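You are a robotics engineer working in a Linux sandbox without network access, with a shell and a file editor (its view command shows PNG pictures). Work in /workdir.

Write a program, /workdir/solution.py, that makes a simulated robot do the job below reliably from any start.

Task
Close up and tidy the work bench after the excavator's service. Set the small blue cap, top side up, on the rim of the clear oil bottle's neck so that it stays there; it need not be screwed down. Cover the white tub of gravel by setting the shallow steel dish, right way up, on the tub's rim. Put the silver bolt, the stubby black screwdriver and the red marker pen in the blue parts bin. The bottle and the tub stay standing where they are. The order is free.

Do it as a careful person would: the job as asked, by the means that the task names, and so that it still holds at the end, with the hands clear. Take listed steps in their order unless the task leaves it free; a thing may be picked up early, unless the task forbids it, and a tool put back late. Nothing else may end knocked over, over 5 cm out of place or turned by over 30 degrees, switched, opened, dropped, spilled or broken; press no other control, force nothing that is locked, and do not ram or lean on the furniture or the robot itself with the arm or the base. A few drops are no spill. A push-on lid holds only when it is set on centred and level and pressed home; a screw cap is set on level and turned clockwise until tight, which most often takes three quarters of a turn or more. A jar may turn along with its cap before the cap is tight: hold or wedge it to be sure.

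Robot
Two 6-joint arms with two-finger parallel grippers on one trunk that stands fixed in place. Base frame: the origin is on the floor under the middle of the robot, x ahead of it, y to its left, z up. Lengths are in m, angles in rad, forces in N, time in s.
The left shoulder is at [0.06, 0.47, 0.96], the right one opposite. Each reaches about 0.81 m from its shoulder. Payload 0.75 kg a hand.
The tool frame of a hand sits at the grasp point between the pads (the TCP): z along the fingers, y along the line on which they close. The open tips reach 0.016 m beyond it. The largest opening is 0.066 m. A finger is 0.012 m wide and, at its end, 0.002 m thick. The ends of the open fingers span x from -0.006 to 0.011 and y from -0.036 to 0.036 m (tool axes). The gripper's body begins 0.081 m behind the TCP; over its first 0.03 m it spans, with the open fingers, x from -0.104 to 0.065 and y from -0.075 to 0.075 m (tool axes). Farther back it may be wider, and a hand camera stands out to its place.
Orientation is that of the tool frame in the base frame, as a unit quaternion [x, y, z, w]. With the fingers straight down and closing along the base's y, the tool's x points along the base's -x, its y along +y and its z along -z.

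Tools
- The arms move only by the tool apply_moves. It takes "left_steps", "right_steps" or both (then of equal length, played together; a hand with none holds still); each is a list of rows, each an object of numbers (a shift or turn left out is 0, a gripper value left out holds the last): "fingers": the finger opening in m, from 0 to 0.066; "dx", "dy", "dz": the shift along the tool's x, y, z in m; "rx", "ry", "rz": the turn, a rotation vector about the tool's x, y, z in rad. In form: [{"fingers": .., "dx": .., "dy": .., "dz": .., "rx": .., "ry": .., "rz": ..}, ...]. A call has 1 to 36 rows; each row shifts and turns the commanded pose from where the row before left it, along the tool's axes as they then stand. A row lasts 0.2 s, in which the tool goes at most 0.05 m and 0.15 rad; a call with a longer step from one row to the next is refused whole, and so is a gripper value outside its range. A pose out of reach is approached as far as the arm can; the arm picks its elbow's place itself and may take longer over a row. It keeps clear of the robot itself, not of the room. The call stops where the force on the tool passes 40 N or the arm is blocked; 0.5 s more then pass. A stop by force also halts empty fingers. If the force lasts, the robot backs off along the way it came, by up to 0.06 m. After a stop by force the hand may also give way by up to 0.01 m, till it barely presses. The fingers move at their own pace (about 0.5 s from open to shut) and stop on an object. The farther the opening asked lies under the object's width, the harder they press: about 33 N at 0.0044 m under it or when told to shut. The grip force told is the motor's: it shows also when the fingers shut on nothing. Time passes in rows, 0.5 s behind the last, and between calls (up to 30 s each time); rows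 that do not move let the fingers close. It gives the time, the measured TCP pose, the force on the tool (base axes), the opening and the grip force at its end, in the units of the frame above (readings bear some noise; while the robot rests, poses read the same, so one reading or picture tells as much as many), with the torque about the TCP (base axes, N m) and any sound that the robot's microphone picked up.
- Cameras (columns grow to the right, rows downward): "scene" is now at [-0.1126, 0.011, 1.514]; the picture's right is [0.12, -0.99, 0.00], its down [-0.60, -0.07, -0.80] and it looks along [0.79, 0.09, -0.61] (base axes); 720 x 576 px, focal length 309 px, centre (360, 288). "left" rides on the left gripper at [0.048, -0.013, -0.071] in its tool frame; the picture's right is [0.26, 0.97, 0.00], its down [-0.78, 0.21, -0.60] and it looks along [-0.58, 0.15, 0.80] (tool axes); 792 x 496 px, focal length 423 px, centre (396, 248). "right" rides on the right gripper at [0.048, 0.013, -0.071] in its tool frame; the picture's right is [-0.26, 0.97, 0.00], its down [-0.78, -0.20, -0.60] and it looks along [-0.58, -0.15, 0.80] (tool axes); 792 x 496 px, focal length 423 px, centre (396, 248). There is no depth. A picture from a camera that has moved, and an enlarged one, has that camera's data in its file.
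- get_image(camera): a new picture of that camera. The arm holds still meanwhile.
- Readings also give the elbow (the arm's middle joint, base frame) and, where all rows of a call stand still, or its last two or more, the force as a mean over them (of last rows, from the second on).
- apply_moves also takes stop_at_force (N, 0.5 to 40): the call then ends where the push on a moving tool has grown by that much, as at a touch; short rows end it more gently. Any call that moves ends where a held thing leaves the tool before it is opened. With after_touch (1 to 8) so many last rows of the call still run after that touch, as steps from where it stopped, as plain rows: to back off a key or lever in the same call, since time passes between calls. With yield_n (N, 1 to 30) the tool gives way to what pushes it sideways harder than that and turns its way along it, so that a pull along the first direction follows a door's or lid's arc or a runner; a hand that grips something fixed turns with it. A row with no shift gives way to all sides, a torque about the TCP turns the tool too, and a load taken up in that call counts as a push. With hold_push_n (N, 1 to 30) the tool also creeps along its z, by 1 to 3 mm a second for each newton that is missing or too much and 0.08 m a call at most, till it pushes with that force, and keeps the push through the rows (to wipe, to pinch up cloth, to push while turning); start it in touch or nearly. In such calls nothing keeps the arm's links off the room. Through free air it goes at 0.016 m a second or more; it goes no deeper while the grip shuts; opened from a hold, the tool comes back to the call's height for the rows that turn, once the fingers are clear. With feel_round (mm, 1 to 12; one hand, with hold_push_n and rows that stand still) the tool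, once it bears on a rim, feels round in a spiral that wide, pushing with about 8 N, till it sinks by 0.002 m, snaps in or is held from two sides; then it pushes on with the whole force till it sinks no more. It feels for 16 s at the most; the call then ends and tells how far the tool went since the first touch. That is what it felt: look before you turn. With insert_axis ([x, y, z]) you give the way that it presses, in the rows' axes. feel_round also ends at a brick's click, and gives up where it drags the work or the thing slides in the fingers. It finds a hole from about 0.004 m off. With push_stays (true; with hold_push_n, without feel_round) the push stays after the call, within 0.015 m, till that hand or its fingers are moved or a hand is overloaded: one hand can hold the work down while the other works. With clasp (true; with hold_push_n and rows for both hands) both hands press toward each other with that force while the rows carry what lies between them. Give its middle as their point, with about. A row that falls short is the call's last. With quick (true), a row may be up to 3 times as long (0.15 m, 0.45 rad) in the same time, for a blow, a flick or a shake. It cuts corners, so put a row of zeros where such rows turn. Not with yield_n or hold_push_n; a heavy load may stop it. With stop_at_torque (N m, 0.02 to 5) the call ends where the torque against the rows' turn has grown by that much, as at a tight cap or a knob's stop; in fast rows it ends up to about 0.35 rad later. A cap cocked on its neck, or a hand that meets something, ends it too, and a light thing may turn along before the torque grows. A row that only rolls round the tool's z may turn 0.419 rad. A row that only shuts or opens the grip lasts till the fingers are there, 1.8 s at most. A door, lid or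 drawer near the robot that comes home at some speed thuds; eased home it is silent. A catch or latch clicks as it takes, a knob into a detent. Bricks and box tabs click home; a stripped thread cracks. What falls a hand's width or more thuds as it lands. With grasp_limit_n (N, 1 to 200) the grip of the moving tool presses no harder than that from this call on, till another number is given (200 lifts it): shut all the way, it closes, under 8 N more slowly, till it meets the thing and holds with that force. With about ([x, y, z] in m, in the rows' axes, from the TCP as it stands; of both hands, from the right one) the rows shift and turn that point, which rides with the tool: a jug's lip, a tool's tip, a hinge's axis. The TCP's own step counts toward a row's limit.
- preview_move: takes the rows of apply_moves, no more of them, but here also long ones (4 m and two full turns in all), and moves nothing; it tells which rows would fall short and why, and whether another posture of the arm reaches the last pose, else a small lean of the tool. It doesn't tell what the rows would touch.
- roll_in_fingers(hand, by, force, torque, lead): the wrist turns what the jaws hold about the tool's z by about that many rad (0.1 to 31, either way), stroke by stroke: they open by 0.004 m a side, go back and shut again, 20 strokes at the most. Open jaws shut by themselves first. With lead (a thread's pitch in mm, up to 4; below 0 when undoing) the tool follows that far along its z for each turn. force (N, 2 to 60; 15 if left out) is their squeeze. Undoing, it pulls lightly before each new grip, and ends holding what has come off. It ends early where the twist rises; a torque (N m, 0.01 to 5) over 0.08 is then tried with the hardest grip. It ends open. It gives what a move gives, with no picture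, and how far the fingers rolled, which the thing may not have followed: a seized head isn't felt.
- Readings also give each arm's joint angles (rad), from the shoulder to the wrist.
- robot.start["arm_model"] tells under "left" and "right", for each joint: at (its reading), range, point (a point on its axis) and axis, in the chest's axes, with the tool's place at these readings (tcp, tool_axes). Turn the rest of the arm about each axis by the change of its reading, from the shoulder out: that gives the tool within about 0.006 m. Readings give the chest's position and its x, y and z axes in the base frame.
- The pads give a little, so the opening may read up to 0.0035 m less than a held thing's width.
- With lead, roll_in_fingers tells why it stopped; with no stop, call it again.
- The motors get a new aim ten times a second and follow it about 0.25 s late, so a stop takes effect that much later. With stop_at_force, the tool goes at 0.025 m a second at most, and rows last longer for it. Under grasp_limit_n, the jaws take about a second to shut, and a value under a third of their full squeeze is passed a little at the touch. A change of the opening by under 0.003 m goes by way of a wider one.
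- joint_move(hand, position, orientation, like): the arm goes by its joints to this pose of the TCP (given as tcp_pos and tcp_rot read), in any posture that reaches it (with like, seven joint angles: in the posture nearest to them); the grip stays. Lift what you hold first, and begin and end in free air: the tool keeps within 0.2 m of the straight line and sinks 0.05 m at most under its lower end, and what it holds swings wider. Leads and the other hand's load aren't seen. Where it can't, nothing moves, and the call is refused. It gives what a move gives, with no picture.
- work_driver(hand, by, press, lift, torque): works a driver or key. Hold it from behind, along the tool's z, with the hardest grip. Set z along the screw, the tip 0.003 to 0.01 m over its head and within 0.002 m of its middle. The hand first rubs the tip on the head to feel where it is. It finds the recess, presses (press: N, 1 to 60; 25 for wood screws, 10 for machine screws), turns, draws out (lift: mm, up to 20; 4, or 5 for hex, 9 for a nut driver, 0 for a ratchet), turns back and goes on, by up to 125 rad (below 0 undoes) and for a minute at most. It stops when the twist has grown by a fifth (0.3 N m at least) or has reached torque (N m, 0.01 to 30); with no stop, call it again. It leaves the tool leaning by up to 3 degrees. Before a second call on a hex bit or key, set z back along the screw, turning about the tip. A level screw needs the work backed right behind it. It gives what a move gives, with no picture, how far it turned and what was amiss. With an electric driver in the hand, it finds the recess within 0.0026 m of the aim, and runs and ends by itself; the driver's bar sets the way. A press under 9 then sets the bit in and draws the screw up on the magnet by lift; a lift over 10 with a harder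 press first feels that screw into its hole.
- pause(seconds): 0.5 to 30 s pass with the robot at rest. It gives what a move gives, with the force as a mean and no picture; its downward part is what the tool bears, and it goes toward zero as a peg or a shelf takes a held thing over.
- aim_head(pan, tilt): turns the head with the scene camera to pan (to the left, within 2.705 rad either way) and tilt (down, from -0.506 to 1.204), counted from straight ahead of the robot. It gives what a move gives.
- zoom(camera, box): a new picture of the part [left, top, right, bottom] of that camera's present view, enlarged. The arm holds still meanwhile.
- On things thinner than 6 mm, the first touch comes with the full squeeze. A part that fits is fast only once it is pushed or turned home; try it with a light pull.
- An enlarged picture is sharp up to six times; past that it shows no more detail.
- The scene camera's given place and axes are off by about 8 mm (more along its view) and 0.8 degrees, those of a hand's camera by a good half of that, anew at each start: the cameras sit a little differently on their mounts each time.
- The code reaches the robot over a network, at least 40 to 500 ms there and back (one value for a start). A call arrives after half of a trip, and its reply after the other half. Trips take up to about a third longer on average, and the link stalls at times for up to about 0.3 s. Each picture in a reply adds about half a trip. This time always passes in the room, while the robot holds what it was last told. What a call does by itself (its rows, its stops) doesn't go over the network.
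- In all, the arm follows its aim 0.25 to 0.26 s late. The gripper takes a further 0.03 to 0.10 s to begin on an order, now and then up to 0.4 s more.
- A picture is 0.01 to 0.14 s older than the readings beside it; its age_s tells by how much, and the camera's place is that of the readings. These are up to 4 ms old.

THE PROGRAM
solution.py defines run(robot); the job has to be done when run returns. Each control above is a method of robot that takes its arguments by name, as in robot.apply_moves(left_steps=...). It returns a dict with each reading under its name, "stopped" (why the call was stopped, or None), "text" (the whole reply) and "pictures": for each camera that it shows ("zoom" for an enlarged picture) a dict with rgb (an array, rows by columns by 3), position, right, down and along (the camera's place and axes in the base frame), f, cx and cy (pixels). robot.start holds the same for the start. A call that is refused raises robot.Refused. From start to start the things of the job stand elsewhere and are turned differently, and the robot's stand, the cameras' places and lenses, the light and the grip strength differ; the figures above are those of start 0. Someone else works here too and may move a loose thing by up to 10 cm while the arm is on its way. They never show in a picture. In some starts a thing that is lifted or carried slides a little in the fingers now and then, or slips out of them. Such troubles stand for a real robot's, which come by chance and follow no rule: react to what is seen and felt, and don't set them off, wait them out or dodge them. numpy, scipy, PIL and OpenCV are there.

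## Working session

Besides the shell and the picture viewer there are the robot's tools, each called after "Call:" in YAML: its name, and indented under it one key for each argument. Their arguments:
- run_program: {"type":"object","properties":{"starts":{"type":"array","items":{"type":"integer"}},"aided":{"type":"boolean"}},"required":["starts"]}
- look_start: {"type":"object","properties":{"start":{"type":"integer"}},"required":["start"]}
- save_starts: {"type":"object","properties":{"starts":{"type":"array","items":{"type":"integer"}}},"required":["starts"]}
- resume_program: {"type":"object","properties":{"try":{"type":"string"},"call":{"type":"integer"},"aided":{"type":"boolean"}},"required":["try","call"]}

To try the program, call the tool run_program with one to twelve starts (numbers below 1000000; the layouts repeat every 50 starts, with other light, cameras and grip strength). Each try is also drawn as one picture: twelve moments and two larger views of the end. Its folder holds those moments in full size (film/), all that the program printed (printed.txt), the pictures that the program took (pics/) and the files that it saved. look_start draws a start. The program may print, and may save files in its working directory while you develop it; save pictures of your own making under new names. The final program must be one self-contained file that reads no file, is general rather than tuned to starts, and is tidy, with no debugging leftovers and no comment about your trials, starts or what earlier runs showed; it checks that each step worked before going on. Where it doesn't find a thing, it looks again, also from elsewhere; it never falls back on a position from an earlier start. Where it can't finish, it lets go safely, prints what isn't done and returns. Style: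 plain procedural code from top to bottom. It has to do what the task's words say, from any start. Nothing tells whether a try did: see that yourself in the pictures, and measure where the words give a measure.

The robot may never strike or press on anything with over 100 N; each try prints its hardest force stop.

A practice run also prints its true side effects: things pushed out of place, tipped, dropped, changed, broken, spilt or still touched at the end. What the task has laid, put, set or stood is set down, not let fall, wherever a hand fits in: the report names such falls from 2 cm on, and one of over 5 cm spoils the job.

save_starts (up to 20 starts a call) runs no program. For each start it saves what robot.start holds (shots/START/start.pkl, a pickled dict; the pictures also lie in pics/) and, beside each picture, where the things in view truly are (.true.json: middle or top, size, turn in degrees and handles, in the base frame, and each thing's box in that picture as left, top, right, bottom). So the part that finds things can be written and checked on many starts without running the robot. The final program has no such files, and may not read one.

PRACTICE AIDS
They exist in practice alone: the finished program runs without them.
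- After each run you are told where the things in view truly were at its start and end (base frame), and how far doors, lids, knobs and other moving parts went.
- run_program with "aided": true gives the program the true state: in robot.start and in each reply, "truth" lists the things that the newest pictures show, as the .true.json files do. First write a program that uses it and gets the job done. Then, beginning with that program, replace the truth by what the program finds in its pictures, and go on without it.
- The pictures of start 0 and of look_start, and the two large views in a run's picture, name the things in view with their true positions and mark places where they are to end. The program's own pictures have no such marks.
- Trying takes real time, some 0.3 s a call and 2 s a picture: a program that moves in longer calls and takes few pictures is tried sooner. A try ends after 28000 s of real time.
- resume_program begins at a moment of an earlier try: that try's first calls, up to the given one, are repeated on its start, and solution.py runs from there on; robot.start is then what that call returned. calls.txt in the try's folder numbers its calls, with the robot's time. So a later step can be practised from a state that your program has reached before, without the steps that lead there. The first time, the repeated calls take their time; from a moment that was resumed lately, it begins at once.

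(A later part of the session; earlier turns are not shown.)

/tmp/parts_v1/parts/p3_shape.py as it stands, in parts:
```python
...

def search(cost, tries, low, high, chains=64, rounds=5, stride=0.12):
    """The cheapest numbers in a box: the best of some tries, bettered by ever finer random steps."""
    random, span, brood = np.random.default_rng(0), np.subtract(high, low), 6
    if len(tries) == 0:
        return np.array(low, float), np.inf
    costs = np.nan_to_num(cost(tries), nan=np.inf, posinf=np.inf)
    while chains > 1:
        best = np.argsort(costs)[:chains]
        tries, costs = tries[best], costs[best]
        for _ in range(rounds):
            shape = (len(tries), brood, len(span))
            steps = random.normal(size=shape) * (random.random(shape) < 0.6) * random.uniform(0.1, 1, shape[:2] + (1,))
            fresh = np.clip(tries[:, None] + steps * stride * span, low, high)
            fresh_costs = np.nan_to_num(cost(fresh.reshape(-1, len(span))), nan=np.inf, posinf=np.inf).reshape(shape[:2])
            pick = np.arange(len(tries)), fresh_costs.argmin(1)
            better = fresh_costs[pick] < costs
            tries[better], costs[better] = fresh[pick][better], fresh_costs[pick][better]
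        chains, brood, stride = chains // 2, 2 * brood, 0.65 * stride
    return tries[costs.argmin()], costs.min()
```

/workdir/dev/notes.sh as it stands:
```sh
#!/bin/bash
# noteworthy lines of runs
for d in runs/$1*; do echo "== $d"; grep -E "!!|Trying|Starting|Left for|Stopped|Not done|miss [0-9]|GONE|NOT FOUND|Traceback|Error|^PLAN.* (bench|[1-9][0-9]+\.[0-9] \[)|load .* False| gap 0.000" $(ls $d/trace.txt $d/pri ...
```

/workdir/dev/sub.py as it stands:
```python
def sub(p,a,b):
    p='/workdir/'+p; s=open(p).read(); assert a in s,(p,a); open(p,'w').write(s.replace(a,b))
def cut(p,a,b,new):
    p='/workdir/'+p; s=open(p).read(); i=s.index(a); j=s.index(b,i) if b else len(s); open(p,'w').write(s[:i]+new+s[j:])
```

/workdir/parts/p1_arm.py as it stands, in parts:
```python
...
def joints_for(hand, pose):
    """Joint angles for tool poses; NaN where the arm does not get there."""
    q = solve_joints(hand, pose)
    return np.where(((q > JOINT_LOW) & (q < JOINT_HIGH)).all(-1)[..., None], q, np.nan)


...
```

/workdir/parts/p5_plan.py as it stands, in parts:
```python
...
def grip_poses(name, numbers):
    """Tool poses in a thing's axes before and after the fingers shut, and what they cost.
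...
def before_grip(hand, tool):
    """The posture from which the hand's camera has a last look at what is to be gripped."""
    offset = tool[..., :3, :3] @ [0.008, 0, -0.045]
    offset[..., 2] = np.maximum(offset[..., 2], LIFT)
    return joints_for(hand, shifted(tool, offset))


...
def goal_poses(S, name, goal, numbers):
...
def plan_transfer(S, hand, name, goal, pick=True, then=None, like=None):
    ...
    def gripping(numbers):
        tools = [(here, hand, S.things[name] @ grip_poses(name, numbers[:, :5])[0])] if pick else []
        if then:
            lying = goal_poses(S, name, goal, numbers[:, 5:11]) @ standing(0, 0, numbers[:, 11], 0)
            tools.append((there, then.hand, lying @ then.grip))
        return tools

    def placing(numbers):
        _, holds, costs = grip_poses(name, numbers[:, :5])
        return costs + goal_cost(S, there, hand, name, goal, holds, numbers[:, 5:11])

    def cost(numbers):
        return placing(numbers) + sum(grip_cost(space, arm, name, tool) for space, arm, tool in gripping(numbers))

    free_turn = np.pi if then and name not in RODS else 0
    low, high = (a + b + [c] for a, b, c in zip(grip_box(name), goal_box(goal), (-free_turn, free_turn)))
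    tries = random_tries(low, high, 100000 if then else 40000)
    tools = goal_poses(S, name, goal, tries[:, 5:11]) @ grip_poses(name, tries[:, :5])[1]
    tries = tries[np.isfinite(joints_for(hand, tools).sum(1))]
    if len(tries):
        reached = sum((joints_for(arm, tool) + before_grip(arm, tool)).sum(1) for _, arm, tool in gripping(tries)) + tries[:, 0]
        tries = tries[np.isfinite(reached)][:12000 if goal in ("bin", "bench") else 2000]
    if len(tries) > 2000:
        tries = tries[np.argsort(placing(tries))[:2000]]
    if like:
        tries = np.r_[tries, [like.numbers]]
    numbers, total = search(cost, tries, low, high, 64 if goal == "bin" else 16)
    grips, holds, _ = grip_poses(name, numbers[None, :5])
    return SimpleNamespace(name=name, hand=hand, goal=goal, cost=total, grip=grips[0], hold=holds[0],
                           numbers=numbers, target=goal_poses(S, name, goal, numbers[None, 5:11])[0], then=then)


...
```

Call:
run_program:
  starts: [2,12,13,14,15,16,17,18,19,20,21,22]
  aided: true

```text
start 2: the program ran to its end; ended at 573 s after 302 calls; force stops 0; side effects: stubby screwdriver was let fall 3 cm into its place; bolt was let fall 3 cm into its place; picture: runs/014_start2/film.png
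truly, at the start (base frame, m): lid middle [0.54, -0.5, 0.908], turned -90.0 degrees; bottle of hydraulic oil middle [0.405, -0.352, 0.994], turned -82.0 degrees; steel parts dish middle [0.62, -0.04, 0.921], turned -90.0 degrees; tub of model gravel middle [0.515, -0.214, 0.943], turned 100.0 degrees; marker pen middle [0.381, 0.328, 0.909], turned -110.0 degrees; parts bin middle [0.67, 0.18, 0.962], turned -5.0 degrees; stubby screwdriver middle [0.423, 0.043, 0.916], turned 178.0 degrees; bolt middle [0.401, -0.139, 0.909], turned 128.0 degrees; kitchen scale tare button middle [0.634, 0.355, 0.919], slid to -0.0 (shut 0.0, open 0.002); right bench drawer middle [0.518, -0.37, 0.789], slid to 0.0 (shut 0.0, open 0.34)
truly, at the end (base frame, m): lid middle [0.405, -0.352, 1.086], turned -69.0 degrees; bottle of hydraulic oil middle [0.405, -0.352, 0.994], turned -81.0 degrees; steel parts dish middle [0.52, -0.21, 0.996], turned -100.0 degrees; tub of model gravel middle [0.515, -0.214, 0.943], turned 100.0 degrees; marker pen middle [0.664, 0.173, 0.912], turned -4.0 degrees; parts bin middle [0.666, 0.181, 0.962], turned -5.0 degrees; stubby screwdriver middle [0.676, 0.219, 0.918], turned 173.0 degrees; bolt middle [0.664, 0.144, 0.912], turned 154.0 degrees; kitchen scale tare button middle [0.634, 0.355, 0.919], slid to -0.0 (shut 0.0, open 0.002)
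truly, parts that move: kitchen scale tare button slides from 0 (shut) to 2 (open) mm: -0 at the start, -0 to -0 on the way, -0 at the end; right bench drawer slides from 0 (shut) to 340 (open) mm: 0 at the start, 0 to 0 on the way, 0 at the end; left bench drawer slides from 0 (shut) to 340 (open) mm: 0 at the start, 0 to 0 on the way, 0 at the end; charger start key slides from 0 (shut) to 2 (open) mm: -0 at the start, -0 to -0 on the way, -0 at the end; oil flow dial turns from -120 (shut) to 120 (open) degrees: 0 at the start, 0 to 0 on the way, 0 at the end; right stick turns from 0 (shut) to 25 (open) degrees: 0 at the start, 0 to 0 on the way, 0 at the end; right stick sideways turns from 0 (shut) to 25 (open) degrees: -0 at the start, -0 to -0 on the way, -0 at the end; right track lever turns from 0 (shut) to 25 (open) degrees: 0 at the start, 0 to 0 on the way, 0 at the end
Starting over: the screwdriver is not where it was.
All done.

start 12: the program ran to its end; ended at 482 s after 340 calls; force stops 0; side effects: none; picture: runs/014_start12/film.png
truly, at the start (base frame, m): lid middle [0.49, -0.45, 0.908], turned -90.0 degrees; bottle of hydraulic oil middle [0.422, -0.384, 0.994], turned 9.0 degrees; steel parts dish middle [0.57, 0.01, 0.921], turned -90.0 degrees; tub of model gravel middle [0.441, -0.163, 0.943], turned -58.0 degrees; marker pen middle [0.392, 0.414, 0.909], turned 55.0 degrees; parts bin middle [0.511, 0.234, 0.962], turned -99.0 degrees; stubby screwdriver middle [0.344, 0.089, 0.916], turned -169.0 degrees; bolt middle [0.403, -0.042, 0.909], turned 172.0 degrees; kitchen scale tare button middle [0.584, 0.405, 0.919], slid to -0.0 (shut 0.0, open 0.002); right bench drawer middle [0.468, -0.32, 0.789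], slid to 0.0 (shut 0.0, open 0.34); kitchen scale middle [0.67, 0.46, 0.909], turned -90.0 degrees
truly, at the end (base frame, m): lid middle [0.422, -0.384, 1.086], turned -153.0 degrees; bottle of hydraulic oil middle [0.422, -0.384, 0.994], turned 9.0 degrees; steel parts dish middle [0.444, -0.161, 0.996], turned -89.0 degrees; tub of model gravel middle [0.441, -0.163, 0.943], turned -58.0 degrees; marker pen middle [0.509, 0.234, 0.913], turned -63.0 degrees; parts bin middle [0.511, 0.234, 0.962], turned -99.0 degrees; stubby screwdriver middle [0.462, 0.237, 0.92], turned 75.0 degrees; bolt middle [0.559, 0.245, 0.913], turned -120.0 degrees; kitchen scale tare button middle [0.584, 0.405, 0.919], slid to -0.0 (shut 0.0, open 0.002)
truly, parts that move: kitchen scale tare button slides from 0 (shut) to 2 (open) mm: -0 at the start, -0 to -0 on the way, -0 at the end; right bench drawer slides from 0 (shut) to 340 (open) mm: 0 at the start, 0 to 0 on the way, 0 at the end; left bench drawer slides from 0 (shut) to 340 (open) mm: 0 at the start, 0 to 0 on the way, 0 at the end; charger start key slides from 0 (shut) to 2 (open) mm: -0 at the start, -0 to -0 on the way, -0 at the end; oil flow dial turns from -120 (shut) to 120 (open) degrees: 0 at the start, 0 to 0 on the way, 0 at the end; transmitter power switch slides from -12 (shut) to 0 (open) mm: -0 at the start, -0 to -0 on the way, -0 at the end; right stick turns from 0 (shut) to 25 (open) degrees: 0 at the start, 0 to 0 on the way, 0 at the end; right stick sideways turns from 0 (shut) to 25 (open) degrees: -0 at the start, -0 to -0 on the way, -0 at the end
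All done.

start 13: the program did not end by itself; ended at 79 s after 42 calls; force stops 0; side effects: none; picture: runs/014_start13/film.png
truly, at the start (base frame, m): lid middle [0.49, -0.4, 0.908], turned -90.0 degrees; bottle of hydraulic oil middle [0.517, -0.156, 0.994], turned -40.0 degrees; steel parts dish middle [0.59, 0.053, 0.921], turned -89.0 degrees; tub of model gravel middle [0.358, -0.128, 0.943], turned 129.0 degrees; marker pen middle [0.521, 0.376, 0.909], turned 21.0 degrees; parts bin middle [0.525, 0.235, 0.962], turned -87.0 degrees; stubby screwdriver middle [0.432, 0.066, 0.916], turned -2.0 degrees; bolt middle [0.341, 0.103, 0.909], turned 98.0 degrees; kitchen scale tare button middle [0.584, 0.455, 0.919], slid to -0.0 (shut 0.0, open 0.002); left bench drawer middle [0.468, 0.315, 0.789], slid to 0.0 (shut 0.0, open 0.34); kitchen scale middle [0.67, 0.51, 0.909], turned -90.0 degrees
truly, at the end (base frame, m): lid middle [0.49, -0.4, 0.908], turned -90.0 degrees; bottle of hydraulic oil middle [0.517, -0.156, 0.994], turned -40.0 degrees; steel parts dish middle [0.59, 0.053, 0.921], turned -89.0 degrees; tub of model gravel middle [0.358, -0.128, 0.943], turned 129.0 degrees; marker pen middle [0.521, 0.376, 0.909], turned 21.0 degrees; parts bin middle [0.525, 0.235, 0.962], turned -87.0 degrees; stubby screwdriver middle [0.432, 0.066, 0.916], turned -2.0 degrees; bolt middle [0.341, 0.103, 0.909], turned 98.0 degrees; kitchen scale tare button middle [0.584, 0.455, 0.919], slid to -0.0 (shut 0.0, open 0.002)
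truly, parts that move: kitchen scale tare button slides from 0 (shut) to 2 (open) mm: -0 at the start, -0 to -0 on the way, -0 at the end; left bench drawer slides from 0 (shut) to 340 (open) mm: 0 at the start, 0 to 0 on the way, 0 at the end; charger start key slides from 0 (shut) to 2 (open) mm: -0 at the start, -0 to -0 on the way, -0 at the end; right bench drawer slides from 0 (shut) to 340 (open) mm: 0 at the start, 0 to 0 on the way, 0 at the end; oil flow dial turns from -120 (shut) to 120 (open) degrees: 0 at the start, 0 to 0 on the way, 0 at the end; transmitter power switch slides from -12 (shut) to 0 (open) mm: -0 at the start, -0 to -0 on the way, -0 at the end; right stick turns from 0 (shut) to 25 (open) degrees: 0 at the start, 0 to 0 on the way, 0 at the end; right stick sideways turns from 0 (shut) to 25 (open) degrees: -0 at the start, -0 to -0 on the way, -0 at the end

start 14: the program ran to its end; ended at 432 s after 284 calls; force stops 0; side effects: none; picture: runs/014_start14/film.png
truly, at the start (base frame, m): lid middle [0.54, -0.3, 0.908], turned -90.0 degrees; bottle of hydraulic oil middle [0.452, -0.133, 0.994], turned -70.0 degrees; steel parts dish middle [0.62, 0.16, 0.921], turned -90.0 degrees; tub of model gravel middle [0.566, -0.004, 0.943], turned -78.0 degrees; marker pen middle [0.438, 0.493, 0.909], turned -175.0 degrees; parts bin middle [0.536, 0.349, 0.962], turned -79.0 degrees; stubby screwdriver middle [0.441, 0.163, 0.916], turned 85.0 degrees; bolt middle [0.438, -0.024, 0.909], turned 145.0 degrees
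truly, at the end (base frame, m): lid middle [0.452, -0.133, 1.086], turned -69.0 degrees; bottle of hydraulic oil middle [0.452, -0.133, 0.994], turned -70.0 degrees; steel parts dish middle [0.569, -0.012, 0.996], turned -123.0 degrees; tub of model gravel middle [0.566, -0.004, 0.943], turned -78.0 degrees; marker pen middle [0.554, 0.349, 0.913], turned 139.0 degrees; parts bin middle [0.535, 0.349, 0.962], turned -79.0 degrees; stubby screwdriver middle [0.496, 0.341, 0.92], turned 106.0 degrees; bolt middle [0.611, 0.353, 0.913], turned 133.0 degrees
truly, parts that move: kitchen scale tare button slides from 0 (shut) to 2 (open) mm: -0 at the start, -0 to -0 on the way, -0 at the end; left bench drawer slides from 0 (shut) to 340 (open) mm: 0 at the start, 0 to 0 on the way, 0 at the end; charger start key slides from 0 (shut) to 2 (open) mm: -0 at the start, -0 to -0 on the way, -0 at the end; oil flow dial turns from -120 (shut) to 120 (open) degrees: 0 at the start, 0 to 0 on the way, 0 at the end; transmitter power switch slides from -12 (shut) to 0 (open) mm: -0 at the start, -0 to -0 on the way, -0 at the end; right stick turns from 0 (shut) to 25 (open) degrees: 0 at the start, 0 to 0 on the way, 0 at the end; right stick sideways turns from 0 (shut) to 25 (open) degrees: -0 at the start, -0 to -0 on the way, -0 at the end; right bench drawer slides from 0 (shut) to 340 (open) mm: 0 at the start, 0 to 0 on the way, 0 at the end
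All done.

start 15: the program ran to its end; ended at 433 s after 291 calls; force stops 2, the hardest at 40 N; side effects: none; picture: runs/014_start15/film.png
truly, at the start (base frame, m): lid middle [0.59, -0.45, 0.908], turned -90.0 degrees; bottle of hydraulic oil middle [0.456, -0.356, 0.994], turned -79.0 degrees; steel parts dish middle [0.675, -0.1, 0.921], turned -175.0 degrees; tub of model gravel middle [0.478, -0.145, 0.943], turned -25.0 degrees; marker pen middle [0.547, 0.461, 0.909], turned -117.0 degrees; parts bin middle [0.541, 0.222, 0.962], turned 179.0 degrees; stubby screwdriver middle [0.465, 0.052, 0.916], turned -1.0 degrees; bolt middle [0.475, -0.038, 0.909], turned 8.0 degrees
truly, at the end (base frame, m): lid middle [0.459, -0.356, 1.086], turned -77.0 degrees; bottle of hydraulic oil middle [0.459, -0.356, 0.994], turned -79.0 degrees; steel parts dish middle [0.483, -0.146, 0.996], turned -169.0 degrees; tub of model gravel middle [0.478, -0.145, 0.943], turned -25.0 degrees; marker pen middle [0.543, 0.196, 0.913], turned -143.0 degrees; parts bin middle [0.541, 0.222, 0.962], turned 179.0 degrees; stubby screwdriver middle [0.525, 0.23, 0.92], turned -150.0 degrees; bolt middle [0.568, 0.143, 0.911], turned -6.0 degrees
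truly, parts that move: kitchen scale tare button slides from 0 (shut) to 2 (open) mm: -0 at the start, -0 to -0 on the way, -0 at the end; left bench drawer slides from 0 (shut) to 340 (open) mm: 0 at the start, 0 to 0 on the way, 0 at the end; charger start key slides from 0 (shut) to 2 (open) mm: -0 at the start, -0 to -0 on the way, -0 at the end; right bench drawer slides from 0 (shut) to 340 (open) mm: 0 at the start, 0 to 0 on the way, 0 at the end; right stick sideways turns from 0 (shut) to 25 (open) degrees: -0 at the start, -0 to -0 on the way, -0 at the end
All done.

start 16: the program ran to its end; ended at 597 s after 424 calls; force stops 0; side effects: none; picture: runs/014_start16/film.png
truly, at the start (base frame, m): lid middle [0.54, -0.35, 0.908], turned -90.0 degrees; bottle of hydraulic oil middle [0.405, -0.115, 0.994], turned 167.0 degrees; steel parts dish middle [0.624, 0.118, 0.921], turned -170.0 degrees; tub of model gravel middle [0.599, -0.163, 0.943], turned -54.0 degrees; marker pen middle [0.517, 0.497, 0.909], turned 30.0 degrees; parts bin middle [0.555, 0.298, 0.962], turned -91.0 degrees; stubby screwdriver middle [0.371, 0.17, 0.916], turned 98.0 degrees; bolt middle [0.46, 0.086, 0.909], turned -7.0 degrees
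truly, at the end (base frame, m): lid middle [0.405, -0.115, 1.086], turned -61.0 degrees; bottle of hydraulic oil middle [0.405, -0.115, 0.994], turned 167.0 degrees; steel parts dish middle [0.604, -0.158, 0.996], turned -180.0 degrees; tub of model gravel middle [0.599, -0.163, 0.943], turned -54.0 degrees; marker pen middle [0.507, 0.295, 0.913], turned -58.0 degrees; parts bin middle [0.555, 0.298, 0.962], turned -91.0 degrees; stubby screwdriver middle [0.575, 0.3, 0.92], turned -92.0 degrees; bolt middle [0.547, 0.331, 0.911], turned 99.0 degrees
truly, parts that move: kitchen scale tare button slides from 0 (shut) to 2 (open) mm: -0 at the start, -0 to -0 on the way, -0 at the end; left bench drawer slides from 0 (shut) to 340 (open) mm: 0 at the start, 0 to 0 on the way, 0 at the end; charger start key slides from 0 (shut) to 2 (open) mm: -0 at the start, -0 to -0 on the way, -0 at the end; oil flow dial turns from -120 (shut) to 120 (open) degrees: 0 at the start, 0 to 0 on the way, 0 at the end; right bench drawer slides from 0 (shut) to 340 (open) mm: 0 at the start, 0 to 0 on the way, 0 at the end; transmitter power switch slides from -12 (shut) to 0 (open) mm: -0 at the start, -0 to -0 on the way, -0 at the end; right stick turns from 0 (shut) to 25 (open) degrees: 0 at the start, 0 to 0 on the way, 0 at the end; right stick sideways turns from 0 (shut) to 25 (open) degrees: -0 at the start, -0 to -0 on the way, -0 at the end
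Starting over: the screwdriver is not where it was.
All done.

start 17: the program ran to its end; ended at 570 s after 314 calls; force stops 1, the hardest at 40 N; side effects: none; picture: runs/014_start17/film.png
truly, at the start (base frame, m): lid middle [0.54, -0.45, 0.908], turned -90.0 degrees; bottle of hydraulic oil middle [0.58, -0.314, 0.994], turned -116.0 degrees; steel parts dish middle [0.607, -0.01, 0.921], turned -79.0 degrees; tub of model gravel middle [0.533, -0.187, 0.943], turned 170.0 degrees; marker pen middle [0.412, 0.393, 0.909], turned 106.0 degrees; parts bin middle [0.626, 0.239, 0.962], turned -76.0 degrees; stubby screwdriver middle [0.381, 0.054, 0.916], turned -83.0 degrees; bolt middle [0.374, -0.138, 0.909], turned -102.0 degrees; kitchen scale tare button middle [0.634, 0.405, 0.919], slid to -0.0 (shut 0.0, open 0.002)
truly, at the end (base frame, m): lid middle [0.58, -0.314, 1.086], turned -75.0 degrees; bottle of hydraulic oil middle [0.58, -0.314, 0.994], turned -116.0 degrees; steel parts dish middle [0.539, -0.186, 0.996], turned -93.0 degrees; tub of model gravel middle [0.533, -0.187, 0.943], turned 170.0 degrees; marker pen middle [0.637, 0.245, 0.913], turned 143.0 degrees; parts bin middle [0.626, 0.239, 0.962], turned -76.0 degrees; stubby screwdriver middle [0.588, 0.226, 0.92], turned 129.0 degrees; bolt middle [0.72, 0.239, 0.912], turned -52.0 degrees
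truly, parts that move: kitchen scale tare button slides from 0 (shut) to 2 (open) mm: -0 at the start, -0 to -0 on the way, -0 at the end; left bench drawer slides from 0 (shut) to 340 (open) mm: 0 at the start, 0 to 0 on the way, 0 at the end; right bench drawer slides from 0 (shut) to 340 (open) mm: 0 at the start, 0 to 0 on the way, 0 at the end; degreaser spray trigger turns from 0 (shut) to 20 (open) degrees: -0 at the start, -0 to -0 on the way, -0 at the end; right stick sideways turns from 0 (shut) to 25 (open) degrees: -0 at the start, -0 to -0 on the way, -0 at the end; transmitter power switch slides from -12 (shut) to 0 (open) mm: -0 at the start, -0 to -0 on the way, -0 at the end; left stick sideways turns from 0 (shut) to 25 (open) degrees: -0 at the start, -0 to -0 on the way, -0 at the end; left stick turns from 0 (shut) to 25 (open) degrees: 0 at the start, 0 to 0 on the way, 0 at the end
All done.

start 18: the program ran to its end; ended at 489 s after 309 calls; force stops 0; side effects: none; picture: runs/014_start18/film.png
truly, at the start (base frame, m): lid middle [0.44, -0.3, 0.908], turned -90.0 degrees; bottle of hydraulic oil middle [0.397, -0.121, 0.994], turned 89.0 degrees; steel parts dish middle [0.543, 0.154, 0.921], turned 6.0 degrees; tub of model gravel middle [0.458, -0.004, 0.943], turned 179.0 degrees; marker pen middle [0.318, 0.573, 0.909], turned -140.0 degrees; parts bin middle [0.457, 0.388, 0.962], turned -103.0 degrees; stubby screwdriver middle [0.312, 0.196, 0.916], turned -78.0 degrees; bolt middle [0.394, 0.117, 0.909], turned 41.0 degrees
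truly, at the end (base frame, m): lid middle [0.397, -0.121, 1.086], turned -71.0 degrees; bottle of hydraulic oil middle [0.397, -0.121, 0.994], turned 89.0 degrees; steel parts dish middle [0.462, -0.008, 0.996], turned -32.0 degrees; tub of model gravel middle [0.458, -0.004, 0.943], turned 179.0 degrees; marker pen middle [0.473, 0.386, 0.913], turned -68.0 degrees; parts bin middle [0.457, 0.388, 0.962], turned -103.0 degrees; left bench drawer middle [0.418, 0.415, 0.789], slid to 0.0 (shut 0.0, open 0.34); kitchen scale middle [0.62, 0.61, 0.909], turned -90.0 degrees
truly, parts that move: left bench drawer slides from 0 (shut) to 340 (open) mm: 0 at the start, 0 to 0 on the way, 0 at the end; charger start key slides from 0 (shut) to 2 (open) mm: -0 at the start, -0 to -0 on the way, -0 at the end; kitchen scale tare button slides from 0 (shut) to 2 (open) mm: -0 at the start, -0 to -0 on the way, -0 at the end; oil flow dial turns from -120 (shut) to 120 (open) degrees: 0 at the start, 0 to 0 on the way, 0 at the end; transmitter power switch slides from -12 (shut) to 0 (open) mm: -0 at the start, -0 to -0 on the way, -0 at the end; right stick turns from 0 (shut) to 25 (open) degrees: 0 at the start, 0 to 0 on the way, 0 at the end; right stick sideways turns from 0 (shut) to 25 (open) degrees: -0 at the start, -0 to -0 on the way, -0 at the end; right track lever turns from 0 (shut) to 25 (open) degrees: 0 at the start, 0 to 0 on the way, 0 at the end
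Starting over: the screwdriver is not where it was.
All done.

start 19: the program ran to its end; ended at 454 s after 326 calls; force stops 0; side effects: none; picture: runs/014_start19/film.png
truly, at the start (base frame, m): lid middle [0.54, -0.4, 0.908], turned -90.0 degrees; bottle of hydraulic oil middle [0.576, -0.252, 0.994], turned -12.0 degrees; steel parts dish middle [0.646, 0.05, 0.921], turned -92.0 degrees; tub of model gravel middle [0.45, 0.0, 0.943], turned 95.0 degrees; marker pen middle [0.526, 0.554, 0.909], turned 150.0 degrees; parts bin middle [0.534, 0.281, 0.962], turned -78.0 degrees; stubby screwdriver middle [0.394, 0.12, 0.916], turned 165.0 degrees; bolt middle [0.507, 0.15, 0.909], turned 163.0 degrees
truly, at the end (base frame, m): lid middle [0.576, -0.252, 1.086], turned -75.0 degrees; bottle of hydraulic oil middle [0.576, -0.252, 0.994], turned -12.0 degrees; steel parts dish middle [0.455, -0.002, 0.996], turned -80.0 degrees; tub of model gravel middle [0.45, 0.0, 0.943], turned 95.0 degrees; marker pen middle [0.53, 0.288, 0.912], turned 136.0 degrees; parts bin middle [0.534, 0.281, 0.962], turned -78.0 degrees; stubby screwdriver middle [0.485, 0.279, 0.92], turned 100.0 degrees; bolt middle [0.507, 0.15, 0.909], turned 163.0 degrees
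truly, parts that move: kitchen scale tare button slides from 0 (shut) to 2 (open) mm: -0 at the start, -0 to -0 on the way, -0 at the end; left bench drawer slides from 0 (shut) to 340 (open) mm: 0 at the start, 0 to 0 on the way, 0 at the end; charger start key slides from 0 (shut) to 2 (open) mm: -0 at the start, -0 to -0 on the way, -0 at the end; right bench drawer slides from 0 (shut) to 340 (open) mm: 0 at the start, 0 to 0 on the way, 0 at the end; oil flow dial turns from -120 (shut) to 120 (open) degrees: 0 at the start, 0 to 0 on the way, 0 at the end; transmitter power switch slides from -12 (shut) to 0 (open) mm: -0 at the start, -0 to -0 on the way, -0 at the end; right stick sideways turns from 0 (shut) to 25 (open) degrees: -0 at the start, -0 to -0 on the way, -0 at the end; right stick turns from 0 (shut) to 25 (open) degrees: 0 at the start, 0 to 0 on the way, 0 at the end
Left for later: the bolt is hard to get at.
Left for later: the bolt is hard to get at.
Left for later: the bolt is hard to get at.
Not done: the bolt is not at the bin.

start 20: the program did not end by itself; ended at 80 s after 42 calls; force stops 0; side effects: none; picture: runs/014_start20/film.png
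truly, at the start (base frame, m): lid middle [0.44, -0.4, 0.908], turned -90.0 degrees; bottle of hydraulic oil middle [0.311, -0.164, 0.994], turned -169.0 degrees; steel parts dish middle [0.548, 0.055, 0.921], turned -92.0 degrees; tub of model gravel middle [0.483, -0.199, 0.943], turned 114.0 degrees; marker pen middle [0.435, 0.514, 0.909], turned 57.0 degrees; parts bin middle [0.463, 0.275, 0.962], turned 76.0 degrees; stubby screwdriver middle [0.296, -0.022, 0.916], turned -136.0 degrees; bolt middle [0.392, 0.014, 0.909], turned 50.0 degrees; kitchen scale tare button middle [0.534, 0.455, 0.919], slid to -0.0 (shut 0.0, open 0.002); kitchen scale middle [0.62, 0.51, 0.909], turned -90.0 degrees; left bench drawer middle [0.418, 0.315, 0.789], slid to 0.0 (shut 0.0, open 0.34); right bench drawer middle [0.418, -0.27, 0.789], slid to 0.0 (shut 0.0, open 0.34)
truly, at the end (base frame, m): lid middle [0.44, -0.4, 0.908], turned -90.0 degrees; bottle of hydraulic oil middle [0.311, -0.164, 0.994], turned -169.0 degrees; steel parts dish middle [0.548, 0.055, 0.921], turned -92.0 degrees; tub of model gravel middle [0.483, -0.199, 0.943], turned 114.0 degrees; marker pen middle [0.435, 0.514, 0.909], turned 57.0 degrees; parts bin middle [0.463, 0.275, 0.962], turned 76.0 degrees; stubby screwdriver middle [0.296, -0.022, 0.916], turned -136.0 degrees; bolt middle [0.392, 0.014, 0.909], turned 50.0 degrees; kitchen scale tare button middle [0.534, 0.455, 0.919], slid to -0.0 (shut 0.0, open 0.002); kitchen scale middle [0.62, 0.51, 0.909], turned -90.0 degrees; left bench drawer middle [0.418, 0.315, 0.789], slid to 0.0 (shut 0.0, open 0.34)
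truly, parts that move: kitchen scale tare button slides from 0 (shut) to 2 (open) mm: -0 at the start, -0 to -0 on the way, -0 at the end; left bench drawer slides from 0 (shut) to 340 (open) mm: 0 at the start, 0 to 0 on the way, 0 at the end; right bench drawer slides from 0 (shut) to 340 (open) mm: 0 at the start, 0 to 0 on the way, 0 at the end; charger start key slides from 0 (shut) to 2 (open) mm: -0 at the start, -0 to -0 on the way, -0 at the end; oil flow dial turns from -120 (shut) to 120 (open) degrees: 0 at the start, 0 to 0 on the way, 0 at the end; transmitter power switch slides from -12 (shut) to 0 (open) mm: -0 at the start, -0 to -0 on the way, -0 at the end; right stick turns from 0 (shut) to 25 (open) degrees: 0 at the start, 0 to 0 on the way, 0 at the end; left stick turns from 0 (shut) to 25 (open) degrees: 0 at the start, 0 to 0 on the way, 0 at the end

start 21: the program ran to its end; ended at 478 s after 355 calls; force stops 0; side effects: none; picture: runs/014_start21/film.png
truly, at the start (base frame, m): lid middle [0.54, -0.4, 0.908], turned -90.0 degrees; bottle of hydraulic oil middle [0.504, -0.307, 0.994], turned 34.0 degrees; steel parts dish middle [0.62, 0.06, 0.921], turned -90.0 degrees; tub of model gravel middle [0.422, -0.161, 0.943], turned -34.0 degrees; marker pen middle [0.446, 0.43, 0.909], turned 75.0 degrees; parts bin middle [0.57, 0.247, 0.962], turned 100.0 degrees; stubby screwdriver middle [0.393, 0.191, 0.916], turned -70.0 degrees; bolt middle [0.41, -0.014, 0.909], turned 19.0 degrees; kitchen scale tare button middle [0.634, 0.455, 0.919], slid to -0.0 (shut 0.0, open 0.002)
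truly, at the end (base frame, m): lid middle [0.504, -0.307, 1.086], turned -124.0 degrees; bottle of hydraulic oil middle [0.504, -0.307, 0.994], turned 34.0 degrees; steel parts dish middle [0.42, -0.167, 0.996], turned -143.0 degrees; tub of model gravel middle [0.422, -0.161, 0.943], turned -34.0 degrees; marker pen middle [0.569, 0.248, 0.913], turned 66.0 degrees; parts bin middle [0.57, 0.247, 0.962], turned 100.0 degrees; stubby screwdriver middle [0.628, 0.248, 0.92], turned -83.0 degrees; bolt middle [0.612, 0.226, 0.911], turned 104.0 degrees
truly, parts that move: kitchen scale tare button slides from 0 (shut) to 2 (open) mm: -0 at the start, -0 to -0 on the way, -0 at the end; left bench drawer slides from 0 (shut) to 340 (open) mm: 0 at the start, 0 to 0 on the way, 0 at the end; charger start key slides from 0 (shut) to 2 (open) mm: -0 at the start, -0 to -0 on the way, -0 at the end; right bench drawer slides from 0 (shut) to 340 (open) mm: 0 at the start, 0 to 0 on the way, 0 at the end; oil flow dial turns from -120 (shut) to 120 (open) degrees: 0 at the start, 0 to 0 on the way, 0 at the end; transmitter power switch slides from -12 (shut) to 0 (open) mm: -0 at the start, -0 to -0 on the way, -0 at the end; right stick sideways turns from 0 (shut) to 25 (open) degrees: -0 at the start, -0 to -0 on the way, -0 at the end; right stick turns from 0 (shut) to 25 (open) degrees: 0 at the start, 0 to 0 on the way, 0 at the end
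All done.

start 22: the program ran to its end; ended at 515 s after 304 calls; force stops 0; side effects: none; picture: runs/014_start22/film.png
truly, at the start (base frame, m): lid middle [0.54, -0.4, 0.908], turned -90.0 degrees; bottle of hydraulic oil middle [0.637, -0.272, 0.994], turned -92.0 degrees; steel parts dish middle [0.629, -0.055, 0.921], turned -10.0 degrees; tub of model gravel middle [0.401, -0.137, 0.943], turned 169.0 degrees; marker pen middle [0.372, 0.478, 0.909], turned -78.0 degrees; parts bin middle [0.535, 0.281, 0.962], turned -94.0 degrees; stubby screwdriver middle [0.402, 0.116, 0.916], turned -74.0 degrees; bolt middle [0.477, 0.108, 0.909], turned 90.0 degrees; kitchen scale tare button middle [0.634, 0.455, 0.919], slid to -0.0 (shut 0.0, open 0.002)
truly, at the end (base frame, m): lid middle [0.638, -0.272, 1.086], turned -55.0 degrees; bottle of hydraulic oil middle [0.638, -0.272, 0.994], turned -92.0 degrees; steel parts dish middle [0.407, -0.133, 0.996], turned 14.0 degrees; tub of model gravel middle [0.401, -0.137, 0.943], turned 169.0 degrees; marker pen middle [0.548, 0.279, 0.912], turned -121.0 degrees; parts bin middle [0.535, 0.281, 0.962], turned -94.0 degrees; stubby screwdriver middle [0.512, 0.278, 0.92], turned -95.0 degrees; bolt middle [0.482, 0.255, 0.913], turned 96.0 degrees
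truly, parts that move: kitchen scale tare button slides from 0 (shut) to 2 (open) mm: -0 at the start, -0 to -0 on the way, -0 at the end; left bench drawer slides from 0 (shut) to 340 (open) mm: 0 at the start, 0 to 0 on the way, 0 at the end; charger start key slides from 0 (shut) to 2 (open) mm: -0 at the start, -0 to -0 on the way, -0 at the end; right bench drawer slides from 0 (shut) to 340 (open) mm: 0 at the start, 0 to 0 on the way, 0 at the end; oil flow dial turns from -120 (shut) to 120 (open) degrees: 0 at the start, 0 to 0 on the way, 0 at the end; right stick sideways turns from 0 (shut) to 25 (open) degrees: -0 at the start, -0 to -0 on the way, -0 at the end; right stick turns from 0 (shut) to 25 (open) degrees: 0 at the start, 0 to 0 on the way, 0 at the end; transmitter power switch slides from -12 (shut) to 0 (open) mm: -0 at the start, -0 to -0 on the way, -0 at the end
All done.
```

```bash
cd /workdir; for n in 13 20; do ls runs/014_start$n; cat runs/014_start$n/printed.txt | tail; tail -5 runs/014_start$n/trace.txt; tail -3 runs/014_start$n/calls.txt|cut -c1-200; done; dev/notes.sh 014; grep -h "cpu" runs/014_start1[24]/trace.txt | head -3; free -m; nproc
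```

```text
calls.txt
film
film.png
pics
printed.txt
solution.py
trace.txt
    42 find marker 1 None err [ 3.1 -4.9  0. ] yaw -1 tilt 0/0 0.84/0.82/0.9* | 0.38/1.00/0.1 | 0.37/1.00/0.1
    42 find screwdriver 1 None err [ 1.4 -5.  -2.2] yaw -1 tilt 9/0 0.84/1.00/1.0* | 0.44/1.00/0.5 | 0.41/1.00/0.4
    42 find bolt 1 None err [ 1.5 -2.2 -2.5] yaw 2 tilt 0/0 0.79/1.00/1.0* | 0.60/1.00/0.9* | 0.60/1.00/1.0*
    42 find cap 1 None err [-1.6 -4.7  0. ] yaw 0 tilt 0/0 0.82/1.00/0.9* | 0.30/1.00/0.0 | 0.29/1.00/0.0
    42 survey [] missing [] cpu 45 t 61.5
40 78.2 s zoom
41 78.4 s zoom
42 78.5 s zoom
calls.txt
film
film.png
pics
printed.txt
solution.py
trace.txt
    42 find marker 1 None err [-4.7  2.2  0. ] yaw -0 tilt 0/0 0.81/1.00/0.9* | 0.60/1.00/1.0 | 0.56/1.00/0.9
    42 find screwdriver 1 None err [-3.4  3.2  0. ] yaw -3 tilt 2/0 0.81/1.00/0.9* | 0.45/1.00/1.0 | 0.35/1.00/0.5
    42 find bolt 1 None err [-0.9  5.  -2.5] yaw 2 tilt 0/0 0.78/1.00/1.0* | 0.54/1.00/1.0 | 0.52/1.00/0.9
    42 find cap 1 None err [0.2 3.4 0. ] yaw 0 tilt 0/0 0.79/1.00/0.9* | 0.27/1.00/0.0 | 0.25/1.00/0.0
    42 survey [] missing [] cpu 44 t 63.1
40 79.2 s zoom
41 79.4 s zoom
42 79.6 s zoom
== runs/014_start12
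    41 find cap 1 None NOT FOUND
   190 miss 12
   214 miss 13
== runs/014_start13
== runs/014_start14
== runs/014_start15
    42 find cap 1 None NOT FOUND
   !! call 199 stopped in row 5 (right hand): the force on the tool passed its limit at 40 N 
   200 miss 15
   201 load dish False sc 0.69 sh 0.19 err [ 0.7  3.9 -0.2] yaw 0 tilt 2/3 gap 0.0029 [21.4 57.1 47.4]
   !! call 202 stopped in row 3 (right hand): the force on the tool passed its limit at 40 N 
   203 miss 19
   206 load dish False sc 0.67 sh 0.19 err [ 0.3  2.9 -0.4] yaw 0 tilt 5/7 gap 0.0029 [21.4 57.1 47.4]
== runs/014_start16
    45 miss 14
    96 expect screwdriver left sc 0.15 sh 0.74 GONE err [-26.3  87.8  -2. ] yaw 7 tilt 11/0
Starting over: the screwdriver is not where it was.
PLAN 201 dish left bench 12.8 [ 0.6   0.61 -0.32  0.57  0.    0.44  0.1  -0.1   0.    0.    0.   -2.49]
== runs/014_start17
   !! call 201 stopped in row 3 (right hand): the force on the tool passed its limit at 40 N 
   202 miss 17
== runs/014_start18
    94 expect screwdriver left sc 0.10 sh 0.97 GONE err [18.  93.9  0.8] yaw -3 tilt 2/0
Starting over: the screwdriver is not where it was.
== runs/014_start19
PLAN 132 bolt left bin 71.4 [-0.12  0.94 -0.11 -0.92 -0.   -0.06  0.02 -1.35 -0.08  0.07  0.01  0.  ]
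Left for later: the bolt is hard to get at.
   135 miss 14
PLAN 326 bolt left bin 85.5 [ 0.98  0.98 -0.08 -0.68 -0.   -0.04 -0.02  1.39  0.37  0.07  0.01  0.  ]
Left for later: the bolt is hard to get at.
PLAN 326 bolt left bin 85.5 [ 0.98  0.98 -0.08 -0.68 -0.   -0.04 -0.02  1.39  0.37  0.07  0.01  0.  ]
Left for later: the bolt is hard to get at.
Not done: the bolt is not at the bin.
== runs/014_start2
PLAN 41 marker left bin 19.5 [ 0.64  0.53  0.05 -0.06  0.02 -0.01  0.01  1.7  -0.22 -0.51  0.    0.  ]
PLAN 91 screwdriver left bin 14.9 [ 0.06 -0.18  0.7   0.68 -0.02 -0.02 -0.   -1.58 -0.14 -0.14  0.01  0.  ]
    95 expect screwdriver left sc 0.09 sh 1.00 GONE err [ 8.4 54.1 -1.4] yaw 33 tilt 6/22
Starting over: the screwdriver is not where it was.
PLAN 106 screwdriver left bin 13.5 [-0.64 -0.51  0.36 -0.08 -0.02 -0.02  0.01 -1.56  0.07  0.18  0.02  0.  ]
   137 miss 13
PLAN 151 bolt left bin 16.8 [ 0.67 -0.48  0.67  0.36 -0.    0.01  0.02 -1.62  0.23 -0.16  0.02  0.  ]
   173 miss 15
== runs/014_start20
== runs/014_start21
== runs/014_start22
    41 survey [] missing [] cpu 52 t 60.2
    91 survey ['marker'] missing [] cpu 67 t 172.0
   137 survey ['marker', 'screwdriver'] missing [] cpu 85 t 241.8
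               total        used        free      shared  buff/cache   available
Mem:            3987         357        3410          13         446        3630
Swap:              0           0           0
2
```

```bash
cd /workdir; cp -r parts /tmp/parts_v2; python3 - <<'E'
exec(open('/workdir/dev/sub.py').read())
sub('parts/p3_shape.py','''def search(cost,''','''def batched(cost, tries):
    """The costs of many tries, a few at a time to spare memory; infinite for those that are impossible."""
    costs = [cost(batch) for batch in np.array_split(tries, len(tries) // 400 + 1) if len(batch)]
    return np.nan_to_num(np.concatenate([[], *costs]), nan=np.inf, posinf=np.inf)


def search(cost,''')
sub('parts/p3_shape.py','costs = np.nan_to_num(cost(tries), nan=np.inf, posinf=np.inf)','costs = batched(cost, tries)')
sub('parts/p3_shape.py','np.nan_to_num(cost(fresh.reshape(-1, len(span))), nan=np.inf, posinf=np.inf).reshape(shape[:2])','batched(cost, fresh.reshape(-1, len(span))).reshape(shape[:2])')
cut('parts/p5_plan.py','''    tools = goal_poses(S, name, goal, tries[:, 5:11]) @ grip_poses''','''    if like:''','''    tries = tries[np.isfinite(batched(reach_there, tries))]
    tries = tries[np.isfinite(batched(reach_here, tries))][:12000 if goal in ("bin", "bench") else 2000]
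    if len(tries) > 2000:
        tries = tries[np.argsort(batched(placing, tries))[:2000]]
''')
sub('parts/p5_plan.py','''    def cost(numbers):
        return placing(numbers) + sum(''','''    def reach_there(numbers):
        return joints_for(hand, goal_poses(S, name, goal, numbers[:, 5:11]) @ grip_poses(name, numbers[:, :5])[1]).sum(1)

    def reach_here(numbers):
        return sum(((joints_for(arm, tool) + before_grip(arm, tool)).sum(1) for _, arm, tool in gripping(numbers)), numbers[:, 0])

    def cost(numbers):
        return placing(numbers) + sum(''')
E
python3 dev/mem.py
```

```text
91
6.803546647480957 143 3.9302430152893066
```

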